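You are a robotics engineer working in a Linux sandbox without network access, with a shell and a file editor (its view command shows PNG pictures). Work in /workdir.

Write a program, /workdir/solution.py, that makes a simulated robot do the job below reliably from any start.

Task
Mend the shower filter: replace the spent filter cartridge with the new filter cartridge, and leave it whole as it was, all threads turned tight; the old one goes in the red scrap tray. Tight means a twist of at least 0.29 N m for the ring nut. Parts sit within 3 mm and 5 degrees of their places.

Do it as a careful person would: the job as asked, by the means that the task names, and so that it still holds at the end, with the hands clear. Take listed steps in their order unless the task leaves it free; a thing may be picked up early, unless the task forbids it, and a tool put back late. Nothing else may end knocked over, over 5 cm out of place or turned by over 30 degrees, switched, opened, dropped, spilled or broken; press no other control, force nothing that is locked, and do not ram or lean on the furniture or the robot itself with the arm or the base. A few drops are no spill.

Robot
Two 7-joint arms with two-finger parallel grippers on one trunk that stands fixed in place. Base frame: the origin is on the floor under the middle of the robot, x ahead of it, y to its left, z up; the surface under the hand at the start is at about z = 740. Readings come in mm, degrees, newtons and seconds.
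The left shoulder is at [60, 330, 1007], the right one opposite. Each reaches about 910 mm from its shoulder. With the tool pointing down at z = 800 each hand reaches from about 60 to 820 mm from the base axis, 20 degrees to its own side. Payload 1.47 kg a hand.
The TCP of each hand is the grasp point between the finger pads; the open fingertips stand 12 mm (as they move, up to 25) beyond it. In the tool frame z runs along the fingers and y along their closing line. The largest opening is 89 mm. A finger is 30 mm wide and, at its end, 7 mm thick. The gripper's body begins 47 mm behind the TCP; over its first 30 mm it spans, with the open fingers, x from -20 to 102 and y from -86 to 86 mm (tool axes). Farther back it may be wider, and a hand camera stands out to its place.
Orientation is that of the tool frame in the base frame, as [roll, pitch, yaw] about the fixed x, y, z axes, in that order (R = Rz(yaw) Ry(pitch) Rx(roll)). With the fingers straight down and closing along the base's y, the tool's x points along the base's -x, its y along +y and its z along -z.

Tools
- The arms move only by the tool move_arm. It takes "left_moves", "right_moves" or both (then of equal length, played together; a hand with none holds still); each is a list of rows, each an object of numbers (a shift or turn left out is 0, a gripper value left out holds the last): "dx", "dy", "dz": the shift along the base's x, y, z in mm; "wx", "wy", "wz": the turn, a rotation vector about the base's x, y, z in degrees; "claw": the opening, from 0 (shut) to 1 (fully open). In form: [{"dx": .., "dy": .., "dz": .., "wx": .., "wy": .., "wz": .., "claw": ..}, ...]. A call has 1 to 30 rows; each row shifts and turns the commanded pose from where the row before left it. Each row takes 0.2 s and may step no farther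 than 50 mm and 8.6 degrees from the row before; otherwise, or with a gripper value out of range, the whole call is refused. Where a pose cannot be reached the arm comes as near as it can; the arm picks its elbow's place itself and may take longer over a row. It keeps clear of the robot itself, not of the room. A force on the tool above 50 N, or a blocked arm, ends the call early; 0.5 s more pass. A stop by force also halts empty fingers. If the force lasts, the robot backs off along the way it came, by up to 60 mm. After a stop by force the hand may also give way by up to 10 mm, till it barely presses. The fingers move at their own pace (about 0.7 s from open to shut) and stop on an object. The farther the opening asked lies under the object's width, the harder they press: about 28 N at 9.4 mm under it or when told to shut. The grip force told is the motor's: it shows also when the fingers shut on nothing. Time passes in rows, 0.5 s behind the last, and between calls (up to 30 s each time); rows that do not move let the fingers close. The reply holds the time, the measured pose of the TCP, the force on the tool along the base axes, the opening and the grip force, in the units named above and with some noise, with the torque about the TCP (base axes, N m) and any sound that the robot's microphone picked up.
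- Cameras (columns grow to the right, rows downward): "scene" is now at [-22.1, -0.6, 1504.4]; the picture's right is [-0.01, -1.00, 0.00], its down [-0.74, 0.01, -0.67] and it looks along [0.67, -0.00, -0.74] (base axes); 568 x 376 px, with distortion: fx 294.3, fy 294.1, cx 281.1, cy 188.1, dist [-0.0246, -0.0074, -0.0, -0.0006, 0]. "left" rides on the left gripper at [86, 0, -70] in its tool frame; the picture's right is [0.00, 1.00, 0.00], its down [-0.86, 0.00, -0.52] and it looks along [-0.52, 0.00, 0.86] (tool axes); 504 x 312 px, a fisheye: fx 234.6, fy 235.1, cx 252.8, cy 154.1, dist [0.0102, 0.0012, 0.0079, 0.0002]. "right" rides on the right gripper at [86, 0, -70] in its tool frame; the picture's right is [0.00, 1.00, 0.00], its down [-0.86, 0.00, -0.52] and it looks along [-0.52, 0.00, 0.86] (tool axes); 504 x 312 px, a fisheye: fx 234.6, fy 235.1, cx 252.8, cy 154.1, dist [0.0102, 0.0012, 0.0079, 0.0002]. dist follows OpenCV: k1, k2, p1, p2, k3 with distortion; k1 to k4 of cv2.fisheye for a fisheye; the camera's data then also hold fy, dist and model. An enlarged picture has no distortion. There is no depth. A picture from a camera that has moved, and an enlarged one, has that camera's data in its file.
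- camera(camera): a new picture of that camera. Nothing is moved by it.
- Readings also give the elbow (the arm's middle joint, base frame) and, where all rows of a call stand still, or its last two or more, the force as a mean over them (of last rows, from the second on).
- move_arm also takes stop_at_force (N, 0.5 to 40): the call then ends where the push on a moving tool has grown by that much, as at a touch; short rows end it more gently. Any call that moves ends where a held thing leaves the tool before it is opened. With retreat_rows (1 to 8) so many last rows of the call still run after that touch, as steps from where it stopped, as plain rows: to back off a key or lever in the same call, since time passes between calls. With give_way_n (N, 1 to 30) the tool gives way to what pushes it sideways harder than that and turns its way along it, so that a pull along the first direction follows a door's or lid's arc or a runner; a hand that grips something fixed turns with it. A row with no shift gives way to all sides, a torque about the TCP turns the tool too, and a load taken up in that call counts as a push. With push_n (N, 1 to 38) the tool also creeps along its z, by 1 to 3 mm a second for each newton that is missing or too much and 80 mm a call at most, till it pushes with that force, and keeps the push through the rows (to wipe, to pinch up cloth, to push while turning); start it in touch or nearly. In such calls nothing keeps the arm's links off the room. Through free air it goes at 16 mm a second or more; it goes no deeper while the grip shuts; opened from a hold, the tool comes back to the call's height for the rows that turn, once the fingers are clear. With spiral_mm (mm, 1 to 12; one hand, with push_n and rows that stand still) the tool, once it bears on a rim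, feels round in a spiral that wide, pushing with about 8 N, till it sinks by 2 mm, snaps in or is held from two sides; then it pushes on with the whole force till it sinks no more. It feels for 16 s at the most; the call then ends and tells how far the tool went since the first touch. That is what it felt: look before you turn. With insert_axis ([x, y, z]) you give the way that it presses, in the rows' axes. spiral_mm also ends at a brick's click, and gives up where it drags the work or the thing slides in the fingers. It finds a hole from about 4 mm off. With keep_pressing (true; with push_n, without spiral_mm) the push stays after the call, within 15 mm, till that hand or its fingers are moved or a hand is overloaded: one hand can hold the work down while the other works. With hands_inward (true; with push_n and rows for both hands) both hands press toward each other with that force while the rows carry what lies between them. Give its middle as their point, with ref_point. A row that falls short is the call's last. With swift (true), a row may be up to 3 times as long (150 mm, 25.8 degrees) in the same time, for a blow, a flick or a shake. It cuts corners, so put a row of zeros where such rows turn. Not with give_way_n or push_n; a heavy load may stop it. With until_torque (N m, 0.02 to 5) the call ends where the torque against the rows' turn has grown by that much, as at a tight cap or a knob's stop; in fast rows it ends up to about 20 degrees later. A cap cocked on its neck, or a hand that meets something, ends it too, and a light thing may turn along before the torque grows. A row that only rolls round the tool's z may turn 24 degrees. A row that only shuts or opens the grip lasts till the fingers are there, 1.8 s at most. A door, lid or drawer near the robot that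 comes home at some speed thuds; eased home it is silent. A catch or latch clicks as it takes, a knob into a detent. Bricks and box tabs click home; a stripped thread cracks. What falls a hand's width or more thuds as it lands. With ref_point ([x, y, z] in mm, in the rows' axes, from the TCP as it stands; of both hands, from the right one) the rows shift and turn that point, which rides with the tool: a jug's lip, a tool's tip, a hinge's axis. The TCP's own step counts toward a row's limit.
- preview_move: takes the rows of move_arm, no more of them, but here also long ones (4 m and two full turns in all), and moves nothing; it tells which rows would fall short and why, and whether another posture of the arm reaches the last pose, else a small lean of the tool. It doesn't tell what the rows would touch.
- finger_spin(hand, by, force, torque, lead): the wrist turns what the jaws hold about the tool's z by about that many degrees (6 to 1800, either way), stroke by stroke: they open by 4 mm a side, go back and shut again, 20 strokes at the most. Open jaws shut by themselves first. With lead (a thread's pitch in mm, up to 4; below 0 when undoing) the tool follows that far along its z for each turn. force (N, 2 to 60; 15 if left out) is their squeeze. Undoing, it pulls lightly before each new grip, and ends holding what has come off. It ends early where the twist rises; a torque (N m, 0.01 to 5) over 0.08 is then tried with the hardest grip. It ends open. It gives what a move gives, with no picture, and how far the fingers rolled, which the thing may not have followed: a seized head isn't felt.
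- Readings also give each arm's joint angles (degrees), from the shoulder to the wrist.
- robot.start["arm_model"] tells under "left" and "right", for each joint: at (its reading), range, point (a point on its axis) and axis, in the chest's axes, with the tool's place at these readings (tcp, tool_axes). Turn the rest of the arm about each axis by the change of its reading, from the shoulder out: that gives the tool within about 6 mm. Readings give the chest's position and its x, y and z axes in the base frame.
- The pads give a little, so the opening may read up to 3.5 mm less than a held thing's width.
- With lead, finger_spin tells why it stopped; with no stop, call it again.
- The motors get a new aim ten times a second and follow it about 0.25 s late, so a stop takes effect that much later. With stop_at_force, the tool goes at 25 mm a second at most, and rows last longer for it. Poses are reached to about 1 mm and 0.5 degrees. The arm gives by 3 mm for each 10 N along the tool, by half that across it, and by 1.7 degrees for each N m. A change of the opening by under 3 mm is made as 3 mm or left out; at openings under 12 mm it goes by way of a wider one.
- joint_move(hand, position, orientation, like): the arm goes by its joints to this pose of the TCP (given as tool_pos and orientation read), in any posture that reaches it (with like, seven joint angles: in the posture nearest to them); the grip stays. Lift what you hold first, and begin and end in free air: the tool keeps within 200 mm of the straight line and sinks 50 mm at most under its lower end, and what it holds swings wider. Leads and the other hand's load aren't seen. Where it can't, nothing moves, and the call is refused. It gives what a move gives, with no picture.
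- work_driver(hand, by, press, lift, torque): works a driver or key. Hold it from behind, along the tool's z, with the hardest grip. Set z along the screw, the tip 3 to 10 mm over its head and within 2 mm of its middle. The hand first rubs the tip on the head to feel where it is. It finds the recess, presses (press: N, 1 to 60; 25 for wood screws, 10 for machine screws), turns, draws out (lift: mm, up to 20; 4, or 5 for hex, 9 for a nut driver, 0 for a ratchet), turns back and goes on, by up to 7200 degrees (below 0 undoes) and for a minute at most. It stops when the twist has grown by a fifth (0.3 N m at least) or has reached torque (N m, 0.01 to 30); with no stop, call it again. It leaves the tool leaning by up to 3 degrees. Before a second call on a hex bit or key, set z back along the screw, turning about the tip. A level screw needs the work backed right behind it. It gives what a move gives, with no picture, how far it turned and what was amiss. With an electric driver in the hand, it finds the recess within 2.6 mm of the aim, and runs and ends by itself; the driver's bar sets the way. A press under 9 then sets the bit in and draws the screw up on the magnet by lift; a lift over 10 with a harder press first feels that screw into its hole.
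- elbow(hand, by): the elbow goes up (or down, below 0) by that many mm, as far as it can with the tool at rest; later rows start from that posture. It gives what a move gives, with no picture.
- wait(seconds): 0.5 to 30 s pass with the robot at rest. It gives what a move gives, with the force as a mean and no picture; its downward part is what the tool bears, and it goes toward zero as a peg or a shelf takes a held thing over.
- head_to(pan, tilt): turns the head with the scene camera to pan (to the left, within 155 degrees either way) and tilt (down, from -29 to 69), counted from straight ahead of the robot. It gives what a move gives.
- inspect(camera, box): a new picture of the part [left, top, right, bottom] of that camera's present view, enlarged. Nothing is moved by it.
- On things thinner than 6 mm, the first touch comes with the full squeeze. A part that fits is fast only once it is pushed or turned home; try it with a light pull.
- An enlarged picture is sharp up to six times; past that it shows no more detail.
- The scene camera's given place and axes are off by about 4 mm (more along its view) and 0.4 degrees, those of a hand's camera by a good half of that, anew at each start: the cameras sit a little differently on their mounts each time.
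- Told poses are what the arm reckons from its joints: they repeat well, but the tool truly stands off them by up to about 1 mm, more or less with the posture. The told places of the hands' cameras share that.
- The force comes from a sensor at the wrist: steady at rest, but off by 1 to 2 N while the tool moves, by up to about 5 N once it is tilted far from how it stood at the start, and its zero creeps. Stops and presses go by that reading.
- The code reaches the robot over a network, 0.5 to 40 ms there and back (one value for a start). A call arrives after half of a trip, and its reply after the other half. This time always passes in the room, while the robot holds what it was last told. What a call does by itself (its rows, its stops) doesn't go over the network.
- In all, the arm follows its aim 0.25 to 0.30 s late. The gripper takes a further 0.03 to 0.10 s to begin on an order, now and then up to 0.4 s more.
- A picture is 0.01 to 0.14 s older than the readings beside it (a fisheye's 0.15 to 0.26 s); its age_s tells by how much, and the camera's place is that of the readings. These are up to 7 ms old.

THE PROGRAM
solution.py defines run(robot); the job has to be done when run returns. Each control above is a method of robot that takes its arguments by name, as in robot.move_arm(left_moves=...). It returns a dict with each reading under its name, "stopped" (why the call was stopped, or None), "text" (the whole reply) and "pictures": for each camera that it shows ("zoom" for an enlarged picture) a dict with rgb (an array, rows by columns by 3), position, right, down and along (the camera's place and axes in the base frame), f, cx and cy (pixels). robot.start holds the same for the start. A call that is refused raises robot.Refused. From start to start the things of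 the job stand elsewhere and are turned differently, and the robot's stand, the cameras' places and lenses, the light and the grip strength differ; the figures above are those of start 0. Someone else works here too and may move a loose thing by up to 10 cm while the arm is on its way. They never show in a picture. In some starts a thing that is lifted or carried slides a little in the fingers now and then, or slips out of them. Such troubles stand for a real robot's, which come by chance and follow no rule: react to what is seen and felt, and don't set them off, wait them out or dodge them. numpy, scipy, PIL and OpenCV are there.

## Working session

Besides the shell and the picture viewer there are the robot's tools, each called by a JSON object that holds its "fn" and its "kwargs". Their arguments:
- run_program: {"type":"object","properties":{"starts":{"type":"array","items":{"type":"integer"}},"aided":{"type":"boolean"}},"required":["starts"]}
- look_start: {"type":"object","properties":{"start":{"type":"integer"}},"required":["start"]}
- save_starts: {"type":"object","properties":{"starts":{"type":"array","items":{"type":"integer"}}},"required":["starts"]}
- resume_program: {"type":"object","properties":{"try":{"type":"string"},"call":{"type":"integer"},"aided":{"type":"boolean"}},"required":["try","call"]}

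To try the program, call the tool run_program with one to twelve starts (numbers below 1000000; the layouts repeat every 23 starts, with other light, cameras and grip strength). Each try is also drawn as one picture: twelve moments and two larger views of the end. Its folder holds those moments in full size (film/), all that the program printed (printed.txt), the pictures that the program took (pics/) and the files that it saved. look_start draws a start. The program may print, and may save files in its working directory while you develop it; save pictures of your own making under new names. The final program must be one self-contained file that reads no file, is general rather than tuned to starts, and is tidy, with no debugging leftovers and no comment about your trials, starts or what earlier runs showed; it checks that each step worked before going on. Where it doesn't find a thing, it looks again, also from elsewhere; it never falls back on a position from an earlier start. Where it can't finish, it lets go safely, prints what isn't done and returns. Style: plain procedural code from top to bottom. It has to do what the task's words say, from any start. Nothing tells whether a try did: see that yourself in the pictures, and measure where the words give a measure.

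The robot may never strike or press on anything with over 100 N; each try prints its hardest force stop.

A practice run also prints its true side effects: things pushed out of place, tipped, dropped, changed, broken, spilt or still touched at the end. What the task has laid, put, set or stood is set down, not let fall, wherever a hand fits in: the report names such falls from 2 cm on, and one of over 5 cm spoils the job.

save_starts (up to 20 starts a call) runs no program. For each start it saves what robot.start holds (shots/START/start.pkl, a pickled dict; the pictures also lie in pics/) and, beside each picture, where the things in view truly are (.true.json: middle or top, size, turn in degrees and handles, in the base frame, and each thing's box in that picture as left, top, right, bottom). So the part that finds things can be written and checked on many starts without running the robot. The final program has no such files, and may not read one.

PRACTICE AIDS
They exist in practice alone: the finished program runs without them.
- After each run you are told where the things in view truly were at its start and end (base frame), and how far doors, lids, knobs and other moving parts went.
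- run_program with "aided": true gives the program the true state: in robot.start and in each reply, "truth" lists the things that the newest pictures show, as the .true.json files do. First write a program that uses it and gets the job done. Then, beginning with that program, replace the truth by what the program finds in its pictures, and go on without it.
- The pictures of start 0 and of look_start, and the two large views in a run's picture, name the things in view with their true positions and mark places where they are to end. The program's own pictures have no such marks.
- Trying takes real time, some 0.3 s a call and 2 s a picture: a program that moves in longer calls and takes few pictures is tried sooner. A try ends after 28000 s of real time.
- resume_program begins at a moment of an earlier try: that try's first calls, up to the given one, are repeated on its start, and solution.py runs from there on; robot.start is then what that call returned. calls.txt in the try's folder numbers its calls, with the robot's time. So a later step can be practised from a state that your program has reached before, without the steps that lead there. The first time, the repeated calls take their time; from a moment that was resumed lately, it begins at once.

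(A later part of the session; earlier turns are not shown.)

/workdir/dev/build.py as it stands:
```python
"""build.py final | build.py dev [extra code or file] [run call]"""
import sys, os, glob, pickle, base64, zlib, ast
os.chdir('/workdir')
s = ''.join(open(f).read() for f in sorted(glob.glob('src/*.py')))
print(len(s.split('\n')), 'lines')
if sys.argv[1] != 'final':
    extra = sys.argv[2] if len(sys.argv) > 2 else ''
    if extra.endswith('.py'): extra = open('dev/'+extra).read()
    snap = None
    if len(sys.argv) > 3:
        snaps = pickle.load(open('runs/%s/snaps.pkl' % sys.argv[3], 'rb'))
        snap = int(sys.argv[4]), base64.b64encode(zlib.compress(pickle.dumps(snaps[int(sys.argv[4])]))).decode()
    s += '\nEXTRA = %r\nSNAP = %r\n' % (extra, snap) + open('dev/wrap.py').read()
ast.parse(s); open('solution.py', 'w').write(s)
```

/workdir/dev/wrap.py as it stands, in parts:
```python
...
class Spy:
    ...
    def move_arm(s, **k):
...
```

```bash
cd /workdir && python3 - <<'E'
for r in ('062_start2012','063_start2012'):
    L=[l.split() for l in open(f'runs/{r}/calls.txt')]
    out=[];p=0
    for l in L:
        t=float(l[1]); out.append(f"{l[0]}:{l[3][0]}{t-p:.1f}"); p=t
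    print(r); print(' '.join(out[175:520]))
E
grep -v "ident\|twist 0\|twist -" runs/063_start2012/log.txt | cut -c1-200 | sed -n 1,140p
```

```text
062_start2012
176:m2.8 177:m0.9 178:m1.4 179:m2.8 180:m1.2 181:m2.0 182:m2.8 183:m1.0 184:m1.1 185:m2.8 186:m1.2 187:m1.6 188:m2.7 189:m1.0 190:m1.4 191:m2.8 192:m1.1 193:m2.1 194:m2.7 195:m1.0 196:m1.4 197:m2.8 198:m1.1 199:m2.0 200:m2.9 201:m1.0 202:m1.4 203:m2.8 204:m1.1 205:m1.6 206:m2.8 207:m1.0 208:m1.4 209:m2.7 210:m1.2 211:m1.4 212:m2.7 213:m1.0 214:m1.4 215:m2.8 216:m1.2 217:m1.1 218:m1.8 219:m2.8 220:j3.7 221:m5.2 222:i0.0 223:m3.2 224:j2.5 225:i0.1 226:i0.0 227:i0.1 228:j5.3 229:m5.4 230:m1.1 231:i0.1 232:m2.0 233:i0.1 234:m1.2 235:m1.2 236:m3.4 237:m5.1 238:i0.2 239:m3.7 240:i0.0 241:m1.0 242:m1.0 243:m4.0 244:m1.2 245:m1.8 246:i0.0 247:m1.9 248:j2.6 249:i0.1 250:i0.0 251:i0.1 252:i0.6 253:i0.3 254:j2.0 255:m5.2 256:i0.0 257:m3.1 258:j1.8 259:i0.1 260:i0.5 261:i0.4 262:j5.1 263:m5.2 264:m1.2 265:i0.0 266:m1.9 267:i0.0 268:m1.3 269:m1.1 270:m3.4 271:m1.8 272:i0.1 273:m3.7 274:i0.0 275:m1.1 276:m1.0 277:m3.0 278:m1.4 279:m2.1 280:i0.1 281:m3.2 282:j2.0 283:i0.1 284:i0.0 285:i0.1 286:i0.6 287:i0.3 288:i0.7 289:i0.4 290:j2.9 291:m5.1 292:m1.0 293:i0.1 294:m3.2 295:i0.0 296:m1.3 297:m1.4 298:m3.4 299:m2.0 300:i0.0 301:m4.7 302:i0.0 303:m1.1 304:m1.0 305:m2.6 306:m1.1 307:m2.0 308:i0.0 309:m3.2 310:j1.7 311:i0.0 312:i0.0 313:i0.1 314:i0.5 315:i0.6 316:i0.3 317:i0.6 318:j3.2 319:m4.2 320:m0.9 321:i0.1 322:m4.4 323:i0.1 324:m1.3 325:m1.1 326:m3.4 327:m1.0 328:i0.0 329:m2.7 330:i0.0 331:m1.1 332:m1.2 333:i0.1 334:m1.0 335:m1.0 336:m5.3 337:m1.1 338:m1.4 339:i0.0 340:m3.1 341:j2.6 342:i0.0 343:i0.1 344:i0.1 345:i0.3 346:i0.4 347:i0.6 348:j3.4 349:m6.4 350:m1.0 351:i0.0 352:m5.3 353:i0.0 354:m1.2 355:m1.2 356:m3.4 357:m1.0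 358:i0.0 359:m3.7 360:i0.0 361:m1.0 362:m1.0 363:m5.2 364:m1.1 365:m1.4 366:i0.0 367:m3.1 368:j2.0 369:i0.1 370:i0.0 371:i0.1 372:i0.4 373:i0.6 374:i0.4 375:j3.1 376:m2.8 377:m1.2 378:i0.0 379:m4.1 380:i0.0 381:m1.3 382:m1.1 383:m3.4 384:m1.4 385:i0.0 386:m3.7 387:i0.0 388:m1.1 389:m1.0 390:m6.5 391:m6.5 392:m2.5 393:m1.2 394:m1.8 395:i0.0 396:m2.9 397:j1.5 398:i0.0 399:i0.0 400:i0.1 401:i0.4 402:i0.2 403:j2.2 404:m5.2 405:i0.0 406:m3.1 407:j1.8 408:i0.1 409:j2.4 410:m5.2 411:i0.0 412:m3.0 413:m1.2 414:m5.1 415:m1.0 416:m1.4 417:m7.2 418:m1.1 419:m2.8 420:m1.0 421:m1.4 422:m6.7 423:m2.1 424:m2.7 425:m1.0 426:m1.4 427:m7.2 428:m1.1 429:m2.8 430:m1.0 431:m1.1 432:m6.0 433:m1.2 434:m2.8 435:m0.9 436:m1.4 437:m6.8 438:m2.0 439:m2.8 440:m1.0 441:m1.3 442:m6.0 443:m1.2 444:m2.7 445:m1.0 446:m1.4 447:m7.2 448:m1.1 449:m2.8 450:m1.0 451:m1.4 452:m5.9 453:m1.2 454:m2.8 455:m1.0 456:m1.4 457:m7.3 458:m1.2 459:m3.1 460:m0.9 461:m1.2 462:m6.0 463:m1.2 464:m2.8 465:m0.9 466:m1.4 467:m6.8 468:m1.2 469:m2.7 470:m1.0 471:m1.4 472:m6.7 473:m1.2 474:m2.8 475:m1.0 476:m1.1 477:m7.4 478:m1.6 479:m2.8 480:m1.0 481:m1.1 482:m6.2 483:m1.4 484:m3.0 485:m1.0 486:m1.4 487:m6.8 488:m1.1 489:m2.8 490:m1.0 491:m1.6 492:m8.7 493:m1.2 494:m2.8 495:m1.0 496:m1.4 497:m8.4 498:m1.1 499:m2.8 500:m1.0 501:m1.4 502:m6.7 503:m1.2 504:m3.2 505:m1.0 506:m1.1 507:m6.0 508:m1.2 509:m2.8 510:m1.0 511:m1.4 512:m7.5 513:m1.2 514:m2.8 515:m1.0 516:m1.1 517:m6.0 518:m1.2 519:m2.8 520:m0.9
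063_start2012
176:m2.7 177:m1.0 178:m1.4 179:m2.8 180:m1.2 181:m1.8 182:m2.7 183:m1.0 184:m1.4 185:m2.7 186:m1.2 187:m2.0 188:m2.8 189:m1.0 190:m1.4 191:m2.7 192:m1.2 193:m1.6 194:m2.8 195:m1.0 196:m1.3 197:m2.8 198:m1.2 199:m1.6 200:m2.8 201:m1.0 202:m1.4 203:m2.8 204:m1.1 205:m2.0 206:m2.8 207:m1.0 208:m1.4 209:m2.7 210:m1.2 211:m2.0 212:m2.8 213:m1.0 214:m1.4 215:m2.7 216:m1.2 217:m1.2 218:m1.8 219:m2.8 220:j3.7 221:m5.2 222:i0.0 223:m3.1 224:j1.8 225:i0.1 226:i0.0 227:i0.1 228:j4.6 229:m5.4 230:m1.2 231:i0.0 232:m2.1 233:i0.0 234:m1.3 235:m1.1 236:m3.4 237:m5.2 238:i0.2 239:m3.6 240:i0.1 241:m1.0 242:m1.0 243:m4.1 244:m1.2 245:m1.8 246:i0.0 247:m1.9 248:j1.8 249:i0.1 250:i0.0 251:i0.1 252:i0.6 253:i0.3 254:j2.1 255:m5.2 256:i0.1 257:m3.0 258:j1.8 259:i0.1 260:i0.6 261:j4.5 262:m5.2 263:m1.2 264:i0.0 265:m1.9 266:i0.0 267:m1.2 268:m1.4 269:m3.4 270:m1.8 271:i0.1 272:m3.7 273:i0.0 274:m1.1 275:m0.9 276:m3.1 277:m1.4 278:m2.1 279:i0.1 280:m3.2 281:j2.0 282:i0.1 283:i0.0 284:i0.1 285:i0.7 286:i0.3 287:i0.6 288:j2.8 289:m5.2 290:m1.0 291:i0.0 292:m3.3 293:i0.0 294:m1.3 295:m1.3 296:m3.4 297:m2.0 298:i0.0 299:m4.7 300:i0.1 301:m1.0 302:m1.0 303:m2.6 304:m1.4 305:m1.9 306:i0.1 307:m3.0 308:j1.7 309:i0.1 310:i0.0 311:i0.1 312:i0.4 313:i0.7 314:i0.3 315:i0.6 316:j3.2 317:m4.2 318:m1.0 319:i0.0 320:m4.5 321:i0.0 322:m1.3 323:m1.4 324:m3.4 325:m0.9 326:i0.1 327:m2.7 328:i0.0 329:m1.1 330:m1.0 331:m5.3 332:m1.2 333:m1.6 334:i0.0 335:m1.1 336:m2.8 337:j1.7 338:i0.1 339:i0.0 340:i0.1 341:i0.4 342:i0.2 343:i0.7 344:j3.4 345:m5.6 346:m1.0 347:i0.0 348:m5.2 349:i0.1 350:m1.2 351:m1.2 352:m3.4 353:m0.9 354:i0.1 355:m3.6 356:i0.1 357:m1.0 358:m1.0 359:m5.1 360:m1.2 361:m1.4 362:i0.0 363:m2.9 364:j2.2 365:i0.0 366:i0.0 367:i0.1 368:i0.4 369:i0.7 370:j3.4 371:m2.8 372:m1.2 373:i0.0 374:m4.0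 375:i0.1 376:m1.2 377:m1.4 378:m3.4 379:m1.4 380:i0.0 381:m3.7 382:i0.0 383:m1.1 384:m1.0 385:m6.5 386:m6.6 387:m1.7 388:m1.4 389:m1.7 390:i0.1 391:m2.8 392:j2.3 393:i0.1 394:i0.0 395:i0.1 396:i0.4 397:i0.2 398:j2.8 399:m5.2 400:i0.0 401:m3.1 402:j1.8 403:i0.1 404:i0.5 405:i0.5 406:i0.6 407:i0.5 408:i0.6 409:i0.6 410:j2.2 411:m5.2 412:i0.1 413:m3.0 414:m1.1 415:m5.2 416:m1.0 417:m1.3 418:m6.0 419:m1.2 420:m2.8 421:m1.0 422:m1.3 423:m8.0 424:m1.2 425:m2.8 426:m0.9 427:m1.2 428:m6.0 429:m1.4 430:m2.7 431:m1.0 432:m1.4 433:m9.6 434:m2.0 435:m2.7 436:m1.0 437:m1.4 438:m7.8 439:m1.2 440:m2.7 441:m1.0 442:m1.4 443:m8.0 444:m1.1 445:m2.8 446:m1.0 447:m1.4 448:m8.0 449:m1.4 450:m2.8 451:m0.9 452:m1.2 453:m6.8 454:m1.4 455:m2.8 456:m1.0 457:m1.1 458:m7.2 459:m1.2 460:m2.8 461:m0.9 462:m1.2 463:m6.8 464:m1.2 465:m2.7 466:m1.0 467:m1.4 468:m6.0 469:m1.6 470:m2.8 471:m0.9 472:m1.4 473:m7.2 474:m1.2 475:m3.1 476:m1.0 477:m1.4 478:m7.2 479:m1.5 480:m2.8 481:m1.0 482:m1.4 483:m6.3 484:m1.2 485:m2.8 486:m1.0 487:m1.4 488:m6.8 489:m1.1 490:m2.9 491:m1.0 492:m1.3 493:m6.0 494:m1.2 495:m2.7 496:m1.0 497:m1.4 498:m6.8 499:m2.0 500:m2.8 501:m0.9 502:m1.4 503:m7.6 504:m1.2 505:m2.7 506:m1.0 507:m1.4 508:m7.2 509:m1.1 510:m3.2 511:m1.0 512:m1.1 513:m6.0 514:m1.2 515:m2.8 516:m1.0 517:m1.4 518:m5.9 519:m1.2 520:m3.2
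rough filter [661.  99. 740.]
   #3 s strainer seen 0.88 [658.4  99.9 855.8] tilt 0.0 moved [-2.6  0.9  0.8] | true [658.0, 100.0, 862.0] tilt 0 err [ 0.4 -0.1  0.8]
   #4 r strainer seen 0.96 [657.5 101.9 857.7] tilt 0.0 moved [-0.9  2.1  2.7] | true [658.0, 100.0, 862.0] tilt 0 err [-0.5  1.9  2.7]
   #5 r strainer seen 0.97 [658.6 102.1 857.7] tilt 0.0 moved [ 1.1  0.2 -0. ] | true [658.0, 100.0, 862.0] tilt 0 err [0.6 2.1 2.7]
   #6 l strainer seen 0.96 [658.5 101.4 855.8] tilt 0.0 moved [-0.1 -0.8 -1.8] | true [658.0, 100.0, 862.0] tilt 0 err [0.5 1.4 0.8]
   #7 l strainer seen 0.84 [658.2 101.6 855.4] tilt 0.0 moved [-0.3  0.2 -0.4] | true [658.0, 100.0, 862.0] tilt 0 err [0.2 1.6 0.4]
   #8 l strainer seen 0.94 [657.4 101.3 855.4] tilt 0.0 moved [-0.7 -0.3 -0.1] | true [658.0, 100.0, 862.0] tilt 0 err [-0.6  1.3  0.4]
   #9 l strainer seen 0.97 [657.9 101.5 855.6] tilt 0.0 moved [0.5 0.2 0.3] | true [658.0, 100.0, 862.0] tilt 0 err [-0.1  1.5  0.6]
filter [658.1 100.4 740.6] errors [ 0.5 -1.  -0.2] [ 1.2 -1.7  1.8] [-0.3  0.5 -0.3]
== stock call 21 t=38 tight
   tray [700.5 363.  744.6] [698.0, 360.0, 744.0] {'old': 'filter', 'new': 'table', 'strainer': 'filter', 'dome': 'filter', 'nut': 'filter'}
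unscrew t=43 left 246 316
   #15 l nut seen 0.47 [658.   99.9 785. ] tilt 0.0 moved [-0.1 -0.5  0. ] | true [658.0, 100.0, 793.0] tilt 0 err [-0.  -0.1  1. ]
== stock call 222 t=406 free
   tray [700.5 363.  744.6] [698.0, 360.0, 744.0] {'old': 'filter', 'new': 'table', 'strainer': 'filter', 'dome': 'filter', 'nut': 'filter'}
pick_up t=411 dome left [650.9  97.5 851.7  22.   35. ] twist 43 hold 54
   #19 l dome seen 0.75 [657.8 100.4 786.6] tilt 0.0 moved [-0.2  0.   0.1] | true [658.0, 100.0, 832.0] tilt 0 err [-0.2  0.4  1.1]
   #20 l dome seen 0.73 [658.2 100.7 786.3] tilt 0.0 moved [ 0.3  0.3 -0.3] | true [658.0, 100.0, 832.0] tilt 0 err [0.2 0.7 0.8]
   #21 l dome seen 0.71 [658.1 101.3 912.1] tilt 0.0 moved [-0.3  0.3  0.2] | true [658.0, 101.0, 958.0] tilt 0 err [0.1 0.3 0.6]
   #22 l dome seen 0.85 [490.6 180.5 770.5] tilt 0.1 moved [0.4 0.1 0.4] | true [491.0, 180.0, 816.0] tilt 0 err [-0.4  0.6  1. ]
lower t=441 [482.5 176.4 805.1  23.8  34.7] twist 44 now [483.  176.3 835.1  23.9  34.7] held [30.   0.3 57.8] True
let_go t=445 [483.3 176.1 805.4  24.   34.7]
   #23 l dome seen 0.92 [491.  179.7 740.1] tilt 0.1 moved [ 0.3 -0.2 -0.7] | true [491.0, 180.0, 786.0] tilt 0 err [ 0.  -0.4  0.6]
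== stock call 246 t=448 free
   #29 l strainer seen 0.92 [658.2 100.6 855.4] tilt 0.0 moved [ 0.1  0.2 -0.2] | true [658.0, 100.0, 862.0] tilt 0 err [0.2 0.6 0.4]
   tray [700.5 363.  744.6] [698.0, 360.0, 744.0] {'old': 'filter', 'new': 'table', 'strainer': 'filter', 'dome': 'table', 'nut': 'table'}
pick_up t=465 strainer left [650.5  97.5 887.7  22.   35. ] twist 44 hold 20.5
   #32 l strainer seen 1.00 [657.8 100.6 855.6] tilt 0.0 moved [-0.4 -0.1  0.2] | true [658.0, 100.0, 862.0] tilt 0 err [-0.2  0.6  0.6]
   #33 l strainer seen 0.97 [657.9 100.5 855.7] tilt 0.0 moved [ 0.2 -0.1  0.2] | true [658.0, 100.0, 862.0] tilt 0 err [-0.1  0.5  0.7]
   #34 l strainer seen 0.80 [658.1 100.8 894.4] tilt 0.0 moved [-0.   0.3 -0.5] | true [658.0, 100.0, 901.0] tilt 0 err [0.1 0.8 0.4]
   #35 l strainer seen 0.74 [589.3 -80.2 758.5] tilt 0.0 moved [-0.7 -0.1  0.6] | true [590.0, -80.0, 765.0] tilt 0 err [-0.7 -0.2  0.5]
lower t=492 [581.7 -81.  773.    5.3  34.9] twist 44 now [582.  -80.9 791.1   5.4  34.9] held [11.7  0.2 31.4] False
let_go t=496 [581.9 -81.1 773.5   5.4  34.9]
   #36 l strainer seen 0.92 [591.3 -80.6 740.2] tilt 0.1 moved [ 1.  -0.5 -0.8] | true [591.0, -80.0, 747.0] tilt 0 err [ 0.3 -0.6  0.2]
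== stock call 279 t=499 free
   tray [700.5 363.  744.6] [698.0, 360.0, 744.0] {'old': 'filter', 'new': 'table', 'strainer': 'table', 'dome': 'table', 'nut': 'table'}
pick_up t=504 old left [650.3  97.3 847.5  22.   35. ] twist 44 hold 42
   #43 l old seen 0.96 [658.5 100.5 793.5] tilt 0.0 moved [ 0.4  0.1 -0.1] | true [658.0, 100.0, 829.0] tilt 0 err [0.5 0.5 0.5]
   #44 l old seen 0.80 [658.3 100.6 793.8] tilt 0.1 moved [-0.2  0.1  0.3] | true [658.0, 100.0, 829.0] tilt 0 err [0.3 0.7 0.8]
   #45 l old seen 0.60 [658.6 100.6 835.8] tilt 0.0 moved [-0.2  0.2 -0.3] | true [658.0, 100.0, 871.0] tilt 0 err [0.6 0.6 0.8]
   #46 l old seen 0.47 [699.8 362.1 758.2] tilt 0.3 moved [-0.2 -0.3 -0.1] | true [700.0, 362.0, 794.0] tilt 0 err [-0.1  0.3  0.2]
lower t=533 [695.  357.1 798.6  45.9  35.2] twist 44 now [694.9 356.6 812.3  46.   35.1] held [24.6  0.1 48.8] False
let_go t=536 [695.2 356.6 798.5  46.   35.2]
   #47 l old seen 0.74 [701.  363.  744.3] tilt 0.2 moved [ 0.5  0.4 -0.1] | true [700.0, 362.0, 780.0] tilt 0 err [1.1 0.9 0.3]
== stock call 306 t=539 free
   tray [700.5 363.  744.6] [698.0, 360.0, 744.0] {'old': 'tray', 'new': 'table', 'strainer': 'table', 'dome': 'table', 'nut': 'table'}
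pick_up t=544 new left [551.3  55.3 794.5  14.4  35. ] twist 44 hold 42
   #55 l new seen 0.91 [561.4  56.7 740.5] tilt 0.0 moved [ 1.9 -0.7 -0.1] | true [560.0, 57.0, 776.0] tilt 0 err [ 1.3 -0.3  0.5]
   #56 l new seen 0.51 [561.   57.  740.8] tilt 0.0 moved [-0.3  0.4  0.2] | true [560.0, 57.0, 776.0] tilt 0 err [1.  0.  0.8]
   #57 l new seen 0.45 [560.5  57.5 758.1] tilt 0.0 moved [ 0.   0.4 -0.3] | true [559.0, 57.0, 794.0] tilt 0 err [1.5 0.5 0.1]
   #58 l new seen 0.44 [658.  101.  835.7] tilt 0.1 moved [-0.2 -0.1  0. ] | true [657.0, 100.0, 871.0] tilt 0 err [1.  0.9 0.7]
lower t=571 [650.6  97.  847.7  22.   35.2] twist 44 now [650.6  97.7 889.7  21.9  35.2] held [24.5  0.4 49. ] False
let_go t=576 [650.7  97.2 847.6  21.9  35.2]
   #59 l new seen 0.81 [658.6 100.3 793.4] tilt 0.2 moved [ 0.3 -0.2 -0.1] | true [658.0, 100.0, 829.0] tilt 0 err [0.5 0.4 0.4]
== stock call 334 t=579 free
   tray [700.5 363.  744.6] [698.0, 360.0, 744.0] {'old': 'tray', 'new': 'filter', 'strainer': 'table', 'dome': 'table', 'nut': 'table'}
pick_up t=585 strainer left [583.  -81.4 772.9   5.3  35. ] twist 43 hold 20.5
   #66 l strainer seen 0.91 [591.1 -80.4 740.6] tilt 0.1 moved [-0.2  0.2  0. ] | true [591.0, -80.0, 747.0] tilt 0 err [ 0.1 -0.4  0.6]
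   #67 l strainer seen 0.96 [590.7 -80.  740.6] tilt 0.1 moved [-0.4  0.4  0.1] | true [591.0, -80.0, 747.0] tilt 0 err [-0.3 -0.   0.6]
   #68 l strainer seen 0.71 [589.7 -80.4 759. ] tilt 0.1 moved [-0.7  0.3  1.1] | true [590.0, -81.0, 765.0] tilt 0 err [-0.3  0.6  1. ]
   #69 l strainer seen 0.77 [657.3 100.6 895.7] tilt 0.1 moved [ 0.9  0.2 -0.4] | true [657.0, 100.0, 902.0] tilt 0 err [0.3 0.6 0.7]
lower t=614 [650.4  97.1 887.   22.   34.7] twist 44 now [649.7  97.1 927.1  22.1  34.8] held [11.   0.2 30.6] False
let_go t=619 [649.8  97.3 887.1  22.2  34.8]
   #70 l strainer seen 0.99 [657.5 100.6 855.6] tilt 0.1 moved [-0.  -0.1 -0. ] | true [657.0, 100.0, 862.0] tilt 0 err [0.5 0.6 0.6]
== stock call 362 t=622 free
   tray [700.5 363.  744.6] [698.0, 360.0, 744.0] {'old': 'tray', 'new': 'filter', 'strainer': 'filter', 'dome': 'table', 'nut': 'table'}
pick_up t=627 dome left [483.9 176.4 805.7  23.8  35. ] twist 44 hold 54
   #76 l dome seen 0.91 [490.8 179.9 740. ] tilt 0.1 moved [-0.2  0.2 -0.6] | true [491.0, 180.0, 786.0] tilt 0 err [-0.2 -0.2  0.5]
   #77 l dome seen 0.70 [490.2 179.8 740.4] tilt 0.1 moved [-0.6 -0.1 -0.2] | true [491.0, 180.0, 786.0] tilt 0 err [-0.7 -0.2  0.9]
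   #78 l dome seen 0.84 [490.6 179.9 770.6] tilt 0.0 moved [ 0.4  0.2 -0.3] | true [491.0, 180.0, 817.0] tilt 0 err [-0.4 -0.1  0.1]
   #79 l dome seen 0.74 [659.1 100.7 911.5] tilt 0.3 moved [0.1 0.2 0.2] | true [659.0, 101.0, 957.0] tilt 0 err [ 0.  -0.1  1. ]
lower t=653 [650.8  97.2 851.1  22.   34.9] twist 44 now [650.9  97.5 976.5  22.3  34.9] held [30.4  0.3 57.5] True
let_go t=668 [650.7  96.7 851.4  22.3  35. ]
   #80 l dome seen 0.82 [657.5  99.8 786.3] tilt 0.3 moved [-0.6  0.1 -0.5] | true [657.0, 100.0, 832.0] tilt 0 err [ 0.4 -0.   0.8]
== stock call 390 t=671 free
   #86 l strainer seen 0.90 [657.4 100.7 856.1] tilt 0.1 moved [-0.   0.1  0.5] | true [657.0, 100.0, 862.0] tilt 0 err [0.4 0.7 1.1]
   #94 l nut seen 0.50 [658.2 100.4 784.7] tilt 0.0 moved [-7.1 -1.   8.2] | true [658.0, 100.0, 793.0] tilt 0 err [0.2 0.4 0.7]
   tray [700.5 361.5 744.6] [698.0, 360.0, 744.0] {'old': 'tray', 'new': 'filter', 'strainer': 'filter', 'dome': 'filter', 'nut': 'filter'}
screw_on t=700 left 2 72
      t=1121 left [650.7, 97.9, 805.0] F [-1.2, 1.3, -0.4] ['stopped in row 22 (left hand): the torque grew by the amount asked; the commanded pose is now the measured one']
      t=1127 left [655.3, 93.1, 805.0] F [-2.0, 2.1, 0.4] ['stopped in row 2 (left hand): the torque grew by the amount asked; the commanded pose is now the measured one']
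nip_up t=1128 [658.2 100.4 776.6]
   #95 l nut seen 0.48 [658.  100.3 776.3] tilt 0.0 moved [-0.2 -0.2 -0.3] | true [658.0, 100.0, 785.0] tilt 0 err [0.  0.3 0.3]
== stock call 686 t=1252 tight
   tray [700.5 363.  744.6] [698.0, 360.0, 744.0] {'old': 'tray', 'new': 'filter', 'strainer': 'filter', 'dome': 'filter', 'nut': 'filter'}
Done: the cartridge is replaced and the ring nut is tight.
```

```bash
cd /workdir && cat > solution.py <<'E'
def run(robot):
    print(robot.start['text'][:1500])
    print(robot.start.get('truth'))
E
grep -rn "above 50\|over 50\|force on the tool\|overload" runs/*/log.txt | cut -c1-260 | head -20
```

```text
runs/015_start3/log.txt:19:      t=374 right [649.7, -100.8, 814.3] F [-0.3, -0.2, -0.1] ['stopped in row 3 (right hand): the force on the tool passed its limit at 50 N (the readings are from after the']
runs/015_start3/log.txt:40:RuntimeError: the right hand did not get there (stopped in row 3 (right hand): the force on the tool passed its limit at 50 N (the readings are from after the stop); the commanded pose is now the measured one)
runs/028_start1/log.txt:112:      t=666 right [651.0, -47.3, 860.3] F [-1.4, 0.5, -0.7] ['stopped in row 24 (right hand): the force on the tool passed its limit at 50 N (the readings are from after th']
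runs/050_start55/log.txt:59:      t=529 left [705.5, 122.6, 883.8] F [1.7, -1.7, 2.6] ['stopped in row 4 (left hand): the force on the tool passed its limit at 51 N (the readings are from after the ']
runs/050_start56/log.txt:111:      t=698 right [650.1, -97.4, 861.8] F [0.1, 0.4, -0.6] ['stopped in row 24 (right hand): the force on the tool passed its limit at 50 N (the readings are from after th']
```

{"fn": "resume_program", "kwargs": {"try": "062_start2012", "call": 392, "aided": true}}

```text
start 2012: the program ran to its end; ended at 673 s after 0 calls; force stops 1, the hardest at 50 N; side effects: sf dome is still touched; picture: runs/064_start2012/film.png
truly, at the start (base frame, mm): new filter cartridge middle [560.0, 57.0, 776.0], turned 28.0 degrees; strainer ring middle [658.0, 100.0, 862.0], turned -90.0 degrees; clear filter dome middle [658.0, 100.0, 832.0], turned -90.0 degrees; ring nut middle [658.0, 100.0, 785.0], turned -90.0 degrees; spent filter cartridge middle [658.0, 100.0, 829.0], turned -90.0 degrees; scrap top [698.0, 360.0, 744.0], turned -90.0 degrees
truly, at the end (base frame, mm): new filter cartridge middle [658.0, 101.0, 829.0], turned 4.0 degrees; strainer ring middle [657.0, 101.0, 862.0], turned -77.0 degrees; clear filter dome middle [658.0, 100.0, 833.0], turned -75.0 degrees; ring nut middle [658.0, 100.0, 793.0], turned -79.0 degrees; spent filter cartridge middle [700.0, 363.0, 780.0], turned -66.0 degrees; scrap top [698.0, 360.0, 744.0], turned -90.0 degrees; shower filter leaflet middle [901.0, -2.0, 873.0], turned -80.0 degrees; red scrap tray middle [698.0, 360.0, 752.0], turned -90.0 degrees
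time_s: 673.1
left_tool_pos: [651.0, 97.0, 849.9]
left_orientation: [179.9, 34.9, -157.9]
left_wrist_force: [-0.7, 0.1, -0.6]
left_ft_torque: [0.05, -0.16, -0.03]
left_gripper_width: 42.8
left_gripper_force: 27.9
left_joint angles: [12.7, 29.7, 16.3, 105.2, -62.5, 37.7, -84.0]
left_elbow: [241.1, 273.8, 1237.0]
right_tool_pos: [345.7, -495.1, 1061.9]
right_orientation: [-179.8, 0.0, 104.9]
right_wrist_force: [0.1, 0.3, -0.1]
right_ft_torque: [-0.07, 0.02, 0.0]
right_gripper_width: 88.9
right_gripper_force: 0.0
right_joint angles: [-28.5, -29.0, -1.1, 128.4, -0.7, 80.7, -134.3]
right_elbow: [-25.2, -285.0, 1288.8]
left joints allow a turn about the tool's z of: [90.0, -340.0]
chest position: [0.0, -0.0, 1007.2]
chest axes: [[1.0, 0.0, 0.0], [0.0, 1.0, 0.0], [0.0, 0.0, 1.0]]
head pan, tilt: [22.4, 49.4]
stops so far: 1, the hardest at 50 N
stopped in row 10 (left hand): the force on the tool changed by as much as was asked; the commanded pose now lies on the row's line, as far along as the tool got
[{'name': 'new filter cartridge', 'centre': [658.0, 101.0, 829.0], 'size': [32.0, 32.0, 72.0], 'yaw': 4.0, 'tilt': 0, 'foot_top_z': [793.0, 865.0]}, {'name': 'strainer ring', 'centre': [657.0, 101.0, 862.0], 'size': [33.0, 33.0, 14.0], 'yaw': -77.0, 'tilt': 0, 'foot_top_z': [855.0, 869.0]}, {'name': 'clear filter dome', 'centre': [658.0, 100.0, 833.0], 'size': [49.0, 49.0, 93.0], 'yaw': -75.0, 'tilt': 1, 'foot_top_z': [786.0, 880.0]}, {'name': 'ring nut', 'centre': [658.0, 100.0, 793.0], 'size': [58.0, 58.0, 18.0], 'yaw': -79.0, 'tilt': 0, 'foot_top_z': [784.0, 802.0]}, {'name': 'spent filter cartridge', 'centre': [700.0, 363.0, 780.0], 'size': [32.0, 32.0, 72.0], 'yaw': -66.0, 'tilt': 0, 'foot_top_z': [744.0, 816.0]}, {'name': 'scrap', 'top': [698.0, 360.0, 744.0], 'size': [124.0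, 104.0], 'yaw': -90.0}, {'name': 'shower filter leaflet', 'centre': [901.0, -2.0, 873.0], 'size': [420.0, 193.0, 265.0], 'yaw': -80.0, 'tilt': 0, 'foot_top_z': [740.0, 1005.0]}, {'name': 'red scrap tray', 'centre': [698.0, 360.0, 752.0], 'size': [130.0, 110.0, 25.0], 'yaw': -90.0, 'tilt': 0, 'foot_top_z': [740.0, 765.0]}]
```

{"fn": "resume_program", "kwargs": {"try": "062_start2012", "call": 391, "aided": true}}

```text
start 2012: the program ran to its end; ended at 671 s after 0 calls; force stops 1, the hardest at 50 N; side effects: sf dome is still touched; picture: runs/065_start2012/film.png
truly, at the start (base frame, mm): new filter cartridge middle [560.0, 57.0, 776.0], turned 28.0 degrees; strainer ring middle [658.0, 100.0, 862.0], turned -90.0 degrees; clear filter dome middle [658.0, 100.0, 832.0], turned -90.0 degrees; ring nut middle [658.0, 100.0, 785.0], turned -90.0 degrees; spent filter cartridge middle [658.0, 100.0, 829.0], turned -90.0 degrees; scrap top [698.0, 360.0, 744.0], turned -90.0 degrees
truly, at the end (base frame, mm): new filter cartridge middle [658.0, 101.0, 829.0], turned 4.0 degrees; strainer ring middle [657.0, 101.0, 862.0], turned -77.0 degrees; clear filter dome middle [657.0, 100.0, 845.0], turned -75.0 degrees; ring nut middle [659.0, 100.0, 797.0], turned -69.0 degrees; spent filter cartridge middle [700.0, 363.0, 780.0], turned -66.0 degrees; scrap top [698.0, 360.0, 744.0], turned -90.0 degrees; shower filter leaflet middle [901.0, -2.0, 873.0], turned -80.0 degrees; red scrap tray middle [698.0, 360.0, 752.0], turned -90.0 degrees
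time_s: 670.6
left_tool_pos: [650.4, 97.2, 861.8]
left_orientation: [180.0, 34.9, -157.9]
left_wrist_force: [-0.9, 0.2, -1.7]
left_ft_torque: [0.04, -0.21, -0.07]
left_gripper_width: 42.8
left_gripper_force: 27.9
left_joint angles: [12.1, 28.3, 17.0, 105.4, -61.1, 38.3, -85.5]
left_elbow: [236.1, 276.8, 1241.0]
right_tool_pos: [345.7, -495.2, 1061.8]
right_orientation: [-179.8, 0.0, 104.9]
right_wrist_force: [0.3, 0.3, -0.2]
right_ft_torque: [-0.08, 0.04, 0.0]
right_gripper_width: 88.9
right_gripper_force: 0.0
right_joint angles: [-28.5, -29.0, -1.1, 128.4, -0.7, 80.7, -134.3]
right_elbow: [-25.2, -285.0, 1288.8]
left joints allow a turn about the tool's z of: [90.0, -340.0]
chest position: [0.1, -0.1, 1007.2]
chest axes: [[1.0, 0.0, -0.0001], [0.0, 1.0, 0.0001], [0.0001, -0.0001, 1.0]]
head pan, tilt: [22.4, 49.4]
stops so far: 1, the hardest at 50 N
stopped in row 30 (left hand): the force on the tool passed its limit at 50 N (the readings are from after the stop); the commanded pose is now the measured one
[{'name': 'new filter cartridge', 'centre': [658.0, 101.0, 829.0], 'size': [32.0, 32.0, 72.0], 'yaw': 4.0, 'tilt': 0, 'foot_top_z': [793.0, 865.0]}, {'name': 'strainer ring', 'centre': [657.0, 101.0, 862.0], 'size': [33.0, 33.0, 14.0], 'yaw': -77.0, 'tilt': 0, 'foot_top_z': [855.0, 869.0]}, {'name': 'clear filter dome', 'centre': [657.0, 100.0, 845.0], 'size': [49.0, 49.0, 93.0], 'yaw': -75.0, 'tilt': 2, 'foot_top_z': [797.0, 892.0]}, {'name': 'ring nut', 'centre': [659.0, 100.0, 797.0], 'size': [58.0, 58.0, 18.0], 'yaw': -69.0, 'tilt': 2, 'foot_top_z': [787.0, 808.0]}, {'name': 'spent filter cartridge', 'centre': [700.0, 363.0, 780.0], 'size': [32.0, 32.0, 72.0], 'yaw': -66.0, 'tilt': 0, 'foot_top_z': [744.0, 816.0]}, {'name': 'scrap', 'top': [698.0, 360.0, 744.0],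 'size': [124.0, 104.0], 'yaw': -90.0}, {'name': 'shower filter leaflet', 'centre': [901.0, -2.0, 873.0], 'size': [420.0, 193.0, 265.0], 'yaw': -80.0, 'tilt': 0, 'foot_top_z': [740.0, 1005.0]}, {'name': 'red scrap tray', 'centre': [698.0, 360.0, 752.0], 'size': [130.0, 110.0, 25.0], 'yaw': -90.0, 'tilt': 0, 'foot_top_z': [740.0, 765.0]}]
```

```bash
cd /workdir && sed -n 104,118p runs/028_start1/log.txt | cut -c1-220; echo; sed -n 50,66p runs/050_start55/log.txt | cut -c1-220; echo; sed -n 104,118p runs/050_start56/log.txt | cut -c1-220
```

```text
   #86 s ident nut at [490.   0. 750.] seen 0.47 [488.1   2.3 740.5] tilt 0 head -33 | true [489.0, 0.0, 749.0] tilt 0 err [-0.9  2.3  0.5]
   tray [702.  213.  744.5] [698.0, 210.0, 744.0] {'old': 'tray', 'new': 'filter', 'strainer': 'filter', 'dome': 'table', 'nut': 'table'}
pick_up t=630 dome right [481.8  -0.3 805.2   4.6  35. ] twist 33 hold 54
   #87 r dome seen 0.89 [489.2   0.3 740.2] tilt 0.4 moved [-0.1  0.1  0.1] | true [489.0, 1.0, 786.0] tilt 0 err [ 0.5 -0.6  0.7]
   #88 r dome seen 0.72 [489.5   0.1 739.9] tilt 0.4 moved [ 0.3 -0.1 -0.3] | true [489.0, 1.0, 786.0] tilt 0 err [ 0.7 -0.7  0.4]
   #89 r dome seen 0.65 [489.9  -0.  771.6] tilt 0.4 moved [ 0.5 -0.   0.5] | true [489.0, 0.0, 818.0] tilt 0 err [ 1.2 -0.2  0.1]
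   #90 r dome seen 0.71 [657.  -50.5 899.2] tilt 0.3 moved [-0.2 -0.2  0.2] | true [656.0, -50.0, 945.0] tilt 0 err [ 0.9 -0.2  0.7]
lower t=654 [651.1 -47.1 850.5 -17.9  35.4] twist 43 now [651.7 -46.4 964.  -17.8  35. ] held [30.8 -0.3 56.6] True
      t=666 right [651.0, -47.3, 860.3] F [-1.4, 0.5, -0.7] ['stopped in row 24 (right hand): the force on the tool passed its limit at 50 N (the readings are from after th']
   #91 r dome seen 0.54 [658.1 -49.4 896.4] tilt 0.2 moved [-0.1  0.6 -3.1] | true [657.0, -49.0, 943.0] tilt 1 err [ 1.  -0.3 -0.1]
lower t=674 [651.2 -47.7 853.5 -17.9  35.4] twist 43 now [650.7 -48.2 963.3 -18.   35.6] held [32.8  0.3 59. ] True
let_go t=687 [651.3 -48.  853.3 -17.9  35.3]
   #92 r dome seen 0.78 [657.6 -50.2 786.8] tilt 0.2 moved [-0.7 -0.1  0.6] | true [658.0, -50.0, 832.0] tilt 0 err [-0.3 -0.2  1.3]
== stock call 414 t=690 free
   #95 s ident old at [712. 215. 776.] seen 0.79 [711.8 215.1 740.5] tilt 0 head 118 | true [705.0, 213.0, 780.0] tilt 0 err [ 6.8  2.1 -3.5]

   #44 s ident dome at [651.  66. 762.] seen 0.65 [615.2  58.6 740.5] tilt 0 head -87 | true [614.0, 59.0, 786.0] tilt 0 err [ 1.2 -0.4  1. ]
   #45 s ident nut at [615.  57. 749.] seen 0.54 [614.8  57.2 740.5] tilt 0 head -121 | true [614.0, 59.0, 749.0] tilt 0 err [ 0.8 -1.8  0.5]
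   tray [745.5 360.  744.5] [748.0, 360.0, 744.0] {'old': 'filter', 'new': 'table', 'strainer': 'table', 'dome': 'table', 'nut': 'table'}
pick_up t=502 old left [700.2  97.2 847.4  23.5  35. ] twist 43 hold 42
   #46 l old seen 0.97 [707.2 100.4 793.6] tilt 0.0 moved [-0.7 -0.2  0.1] | true [707.0, 100.0, 829.0] tilt 0 err [0.2 0.3 0.6]
   #47 l old seen 0.75 [707.7 100.3 793.6] tilt 0.0 moved [ 0.5 -0.   0. ] | true [707.0, 100.0, 829.0] tilt 0 err [0.7 0.3 0.6]
   #48 l old seen 0.55 [708.1  99.5 825. ] tilt 0.0 moved [-0.2  0.3  0.4] | true [708.0, 99.0, 860.0] tilt 0 err [0.1 0.5 1. ]
   MADE SLIP
   #49 l old seen 0.13 None | true [708.0, 110.0, 833.0] tilt 17
      t=529 left [705.5, 122.6, 883.8] F [1.7, -1.7, 2.6] ['stopped in row 4 (left hand): the force on the tool passed its limit at 51 N (the readings are from after the ']
Setback: the spent cartridge slipped out of the fingers.
== stock call 333 t=529 free
   #52 s ident old at [713. 125. 762.] seen 0.14 [693.9  97.8 793.5] tilt 0 head 38 | true [344.0, 469.0, 1016.0] tilt 38 err [ 349.9 -371.2 -186.5]
   #53 s ident old at [708. 101. 829.] seen 0.16 [694.2  97.4 793.5] tilt 0 head 99 | true [344.0, 469.0, 1015.0] tilt 38 err [ 350.2 -371.6 -185.5]
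   #54 s ident old at [726. 363. 762.] seen 0.35 [715.6 379.2 757.6] tilt 91 head -88 | true [344.0, 469.0, 1015.0] tilt 38 err [ 372.8 -125.8 -258. ]
   #55 s ident old at [681. 363. 762.] seen 0.36 [713.8 378.7 759.5] tilt 92 head -87 | true [344.0, 469.0, 1015.0] tilt 38 err [ 372.  -126.2 -257. ]
   #56 s ident old at [726. 318. 762.] seen 0.36 [717.7 318.1 756.4] tilt 85 head 96 | true [344.0, 469.0, 1015.0] tilt 37 err [ 370.  -115.3 -255.4]

   tray [699. 159. 745.] [698.0, 160.0, 744.0] {'old': 'tray', 'new': 'filter', 'strainer': 'filter', 'dome': 'table', 'nut': 'table'}
pick_up t=658 dome right [523.2  21.2 806.2   3.8  35. ] twist 33 hold 54
   #86 r dome seen 0.91 [530.5  21.5 740.3] tilt 0.2 moved [-0.3 -0.1 -0.8] | true [530.0, 21.0, 786.0] tilt 0 err [0.7 0.5 0.8]
   #87 r dome seen 0.78 [530.1  21.5 741. ] tilt 0.2 moved [-0.4 -0.  -0.1] | true [530.0, 21.0, 786.0] tilt 0 err [0.3 0.5 1.5]
   #88 r dome seen 0.70 [530.9  22.1 771.3] tilt 0.2 moved [ 0.4 -0.1 -0.1] | true [531.0, 22.0, 817.0] tilt 0 err [0.1 0.  0.8]
   #89 r dome seen 0.75 [657.8 -99.6 900.4] tilt 0.2 moved [-0.2  0.3 -0.2] | true [658.0, -99.0, 946.0] tilt 1 err [-0.2 -0.4  0.9]
lower t=686 [650.6 -96.7 852.  -21.9  35.2] twist 43 now [651.1 -96.4 965.  -22.   35.1] held [30.9  0.1 57.8] True
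      t=698 right [650.1, -97.4, 861.8] F [0.1, 0.4, -0.6] ['stopped in row 24 (right hand): the force on the tool passed its limit at 50 N (the readings are from after th']
let_go t=700 [650.9 -96.9 850.8 -22.   35.3]
   #90 r dome seen 0.78 [658.2 -99.9 787. ] tilt 0.2 moved [-0.3  0.2  1.2] | true [658.0, -100.0, 832.0] tilt 0 err [0.2 0.3 1.5]
== stock call 414 t=704 free
   #93 s ident old at [698. 159. 781.] seen 0.80 [702.8 159.5 741. ] tilt 0 head -104 | true [698.0, 159.0, 780.0] tilt 0 err [ 4.8  0.5 -3. ]
   #94 s ident strainer at [659. -99. 763.] seen 0.04 [672.6 -67.2 741. ] tilt 0 head 1 | true [658.0, -100.0, 862.0] tilt 0 err [  14.6   32.8 -114. ]
   #95 s ident strainer at [ 658. -100.  863.] seen 0.82 [658.1 -99.8 856. ] tilt 0 head 8 | true [658.0, -100.0, 862.0] tilt 0 err [0.1 0.2 1. ]
   #96 r strainer seen 0.88 [658.4 -99.9 856.3] tilt 0.1 moved [-0.2 -1.1 -0.2] | true [658.0, -100.0, 862.0] tilt 0 err [0.4 0.1 1.3]
```

```bash
cd /workdir && cat > solution.py <<'E'
def show(r):
    t = {x['name']: x for x in r.get('truth') or []}
    s = ' '.join('%s %s t%s y%s' % (k[:5], t[k]['centre'], t[k]['tilt'], t[k]['yaw']) for k in ('clear filter dome', 'ring nut') if k in t)
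    print(r['left_tool_pos'], r['left_wrist_force'], s, (r.get('stopped') or '')[:70])
def run(robot):
    r = robot.start; show(r)
    z = r['left_tool_pos'][2]
    r = robot.move_arm(left_moves=[{'dz': (868 - z) / 25}] * 25, stop_at_force=3.5); show(r)
    for i in range(14):
        r = robot.move_arm(left_moves=[{'dz': -1}], stop_at_force=3.5); show(r)
E
```

```text
(no output)
```

{"fn": "resume_program", "kwargs": {"try": "062_start2012", "call": 390, "aided": true}}

```text
start 2012: the program ran to its end; ended at 681 s after 15 calls; force stops 1, the hardest at 50 N; side effects: sf dome is still touched; picture: runs/066_start2012/film.png
truly, at the start (base frame, mm): new filter cartridge middle [560.0, 57.0, 776.0], turned 28.0 degrees; strainer ring middle [658.0, 100.0, 862.0], turned -90.0 degrees; clear filter dome middle [658.0, 100.0, 832.0], turned -90.0 degrees; ring nut middle [658.0, 100.0, 785.0], turned -90.0 degrees; spent filter cartridge middle [658.0, 100.0, 829.0], turned -90.0 degrees; scrap top [698.0, 360.0, 744.0], turned -90.0 degrees
truly, at the end (base frame, mm): new filter cartridge middle [658.0, 100.0, 829.0], turned 48.0 degrees; strainer ring middle [657.0, 100.0, 862.0], turned -98.0 degrees; clear filter dome middle [656.0, 99.0, 842.0], turned -92.0 degrees; ring nut middle [659.0, 100.0, 799.0], turned -16.0 degrees; spent filter cartridge middle [700.0, 363.0, 780.0], turned -66.0 degrees; scrap top [698.0, 360.0, 744.0], turned -90.0 degrees; shower filter leaflet middle [901.0, -2.0, 873.0], turned -80.0 degrees; red scrap tray middle [698.0, 360.0, 752.0], turned -90.0 degrees
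[649.9, 97.4, 916.4] [-0.4, 0.0, -1.4] clear [658.0, 100.0, 898.0] t0 y-91.0 ring  [658.0, 101.0, 851.0] t0 y-77.0 
[649.9, 97.5, 869.1] [-0.8, 0.2, -1.4] clear [658.0, 101.0, 851.0] t0 y-91.0 ring  [658.0, 101.0, 804.0] t0 y-77.0 
[649.9, 97.5, 867.9] [-0.6, 0.2, -1.4] clear [657.0, 101.0, 850.0] t0 y-91.0 ring  [658.0, 101.0, 802.0] t0 y-77.0 
[649.7, 97.7, 866.9] [-0.6, 0.0, -1.3] clear [658.0, 101.0, 849.0] t0 y-91.0 ring  [658.0, 101.0, 801.0] t0 y-77.0 
[649.7, 97.6, 866.9] [-0.5, 0.0, -1.4] clear [657.0, 101.0, 849.0] t0 y-91.0 ring  [658.0, 101.0, 801.0] t0 y-77.0 
[650.6, 96.9, 865.5] [-0.5, 0.0, -1.4] clear [658.0, 100.0, 847.0] t0 y-90.0 ring  [659.0, 101.0, 800.0] t0 y-77.0 
[650.1, 97.8, 864.1] [-0.7, 0.0, -1.4] clear [658.0, 101.0, 846.0] t0 y-91.0 ring  [658.0, 101.0, 798.0] t0 y-77.0 
[650.4, 97.6, 862.9] [-0.5, 0.2, -1.6] clear [658.0, 101.0, 845.0] t0 y-91.0 ring  [659.0, 101.0, 797.0] t0 y-78.0 
[650.2, 97.5, 861.8] [-0.7, 0.0, -1.4] clear [658.0, 101.0, 843.0] t0 y-91.0 ring  [659.0, 101.0, 796.0] t0 y-78.0 
[650.3, 97.6, 861.8] [-0.7, -0.1, -1.4] clear [658.0, 101.0, 843.0] t0 y-91.0 ring  [659.0, 101.0, 796.0] t0 y-77.0 
[650.2, 97.6, 860.2] [-0.5, 0.0, -1.3] clear [658.0, 100.0, 842.0] t3 y-90.0 ring  [655.0, 99.0, 795.0] t1 y-77.0 
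[650.4, 97.3, 858.7] [-0.6, 0.1, -1.4] clear [657.0, 100.0, 840.0] t3 y-90.0 ring  [655.0, 99.0, 795.0] t1 y-77.0 
[650.4, 97.3, 858.7] [-0.8, 0.1, -1.4] clear [657.0, 100.0, 840.0] t3 y-90.0 ring  [655.0, 99.0, 795.0] t1 y-77.0 
[650.9, 97.1, 857.9] [-0.7, 0.3, -1.5] clear [656.0, 99.0, 844.0] t1 y-92.0 ring  [657.0, 98.0, 797.0] t1 y-27.0 stopped in row 1 (left hand): the force on the tool passed its limit a
[651.2, 97.2, 857.2] [-0.6, 0.0, -1.4] clear [656.0, 99.0, 844.0] t1 y-92.0 ring  [657.0, 98.0, 796.0] t1 y-27.0 
[651.0, 97.2, 855.9] [-0.4, 0.0, -1.4] clear [656.0, 99.0, 843.0] t2 y-92.0 ring  [659.0, 100.0, 798.0] t6 y-14.0
```

```bash
cd /workdir && python3 dev/build.py dev "SLIP.update(p=0.4, most=2, seed=31)"
```

```text
1383 lines
```

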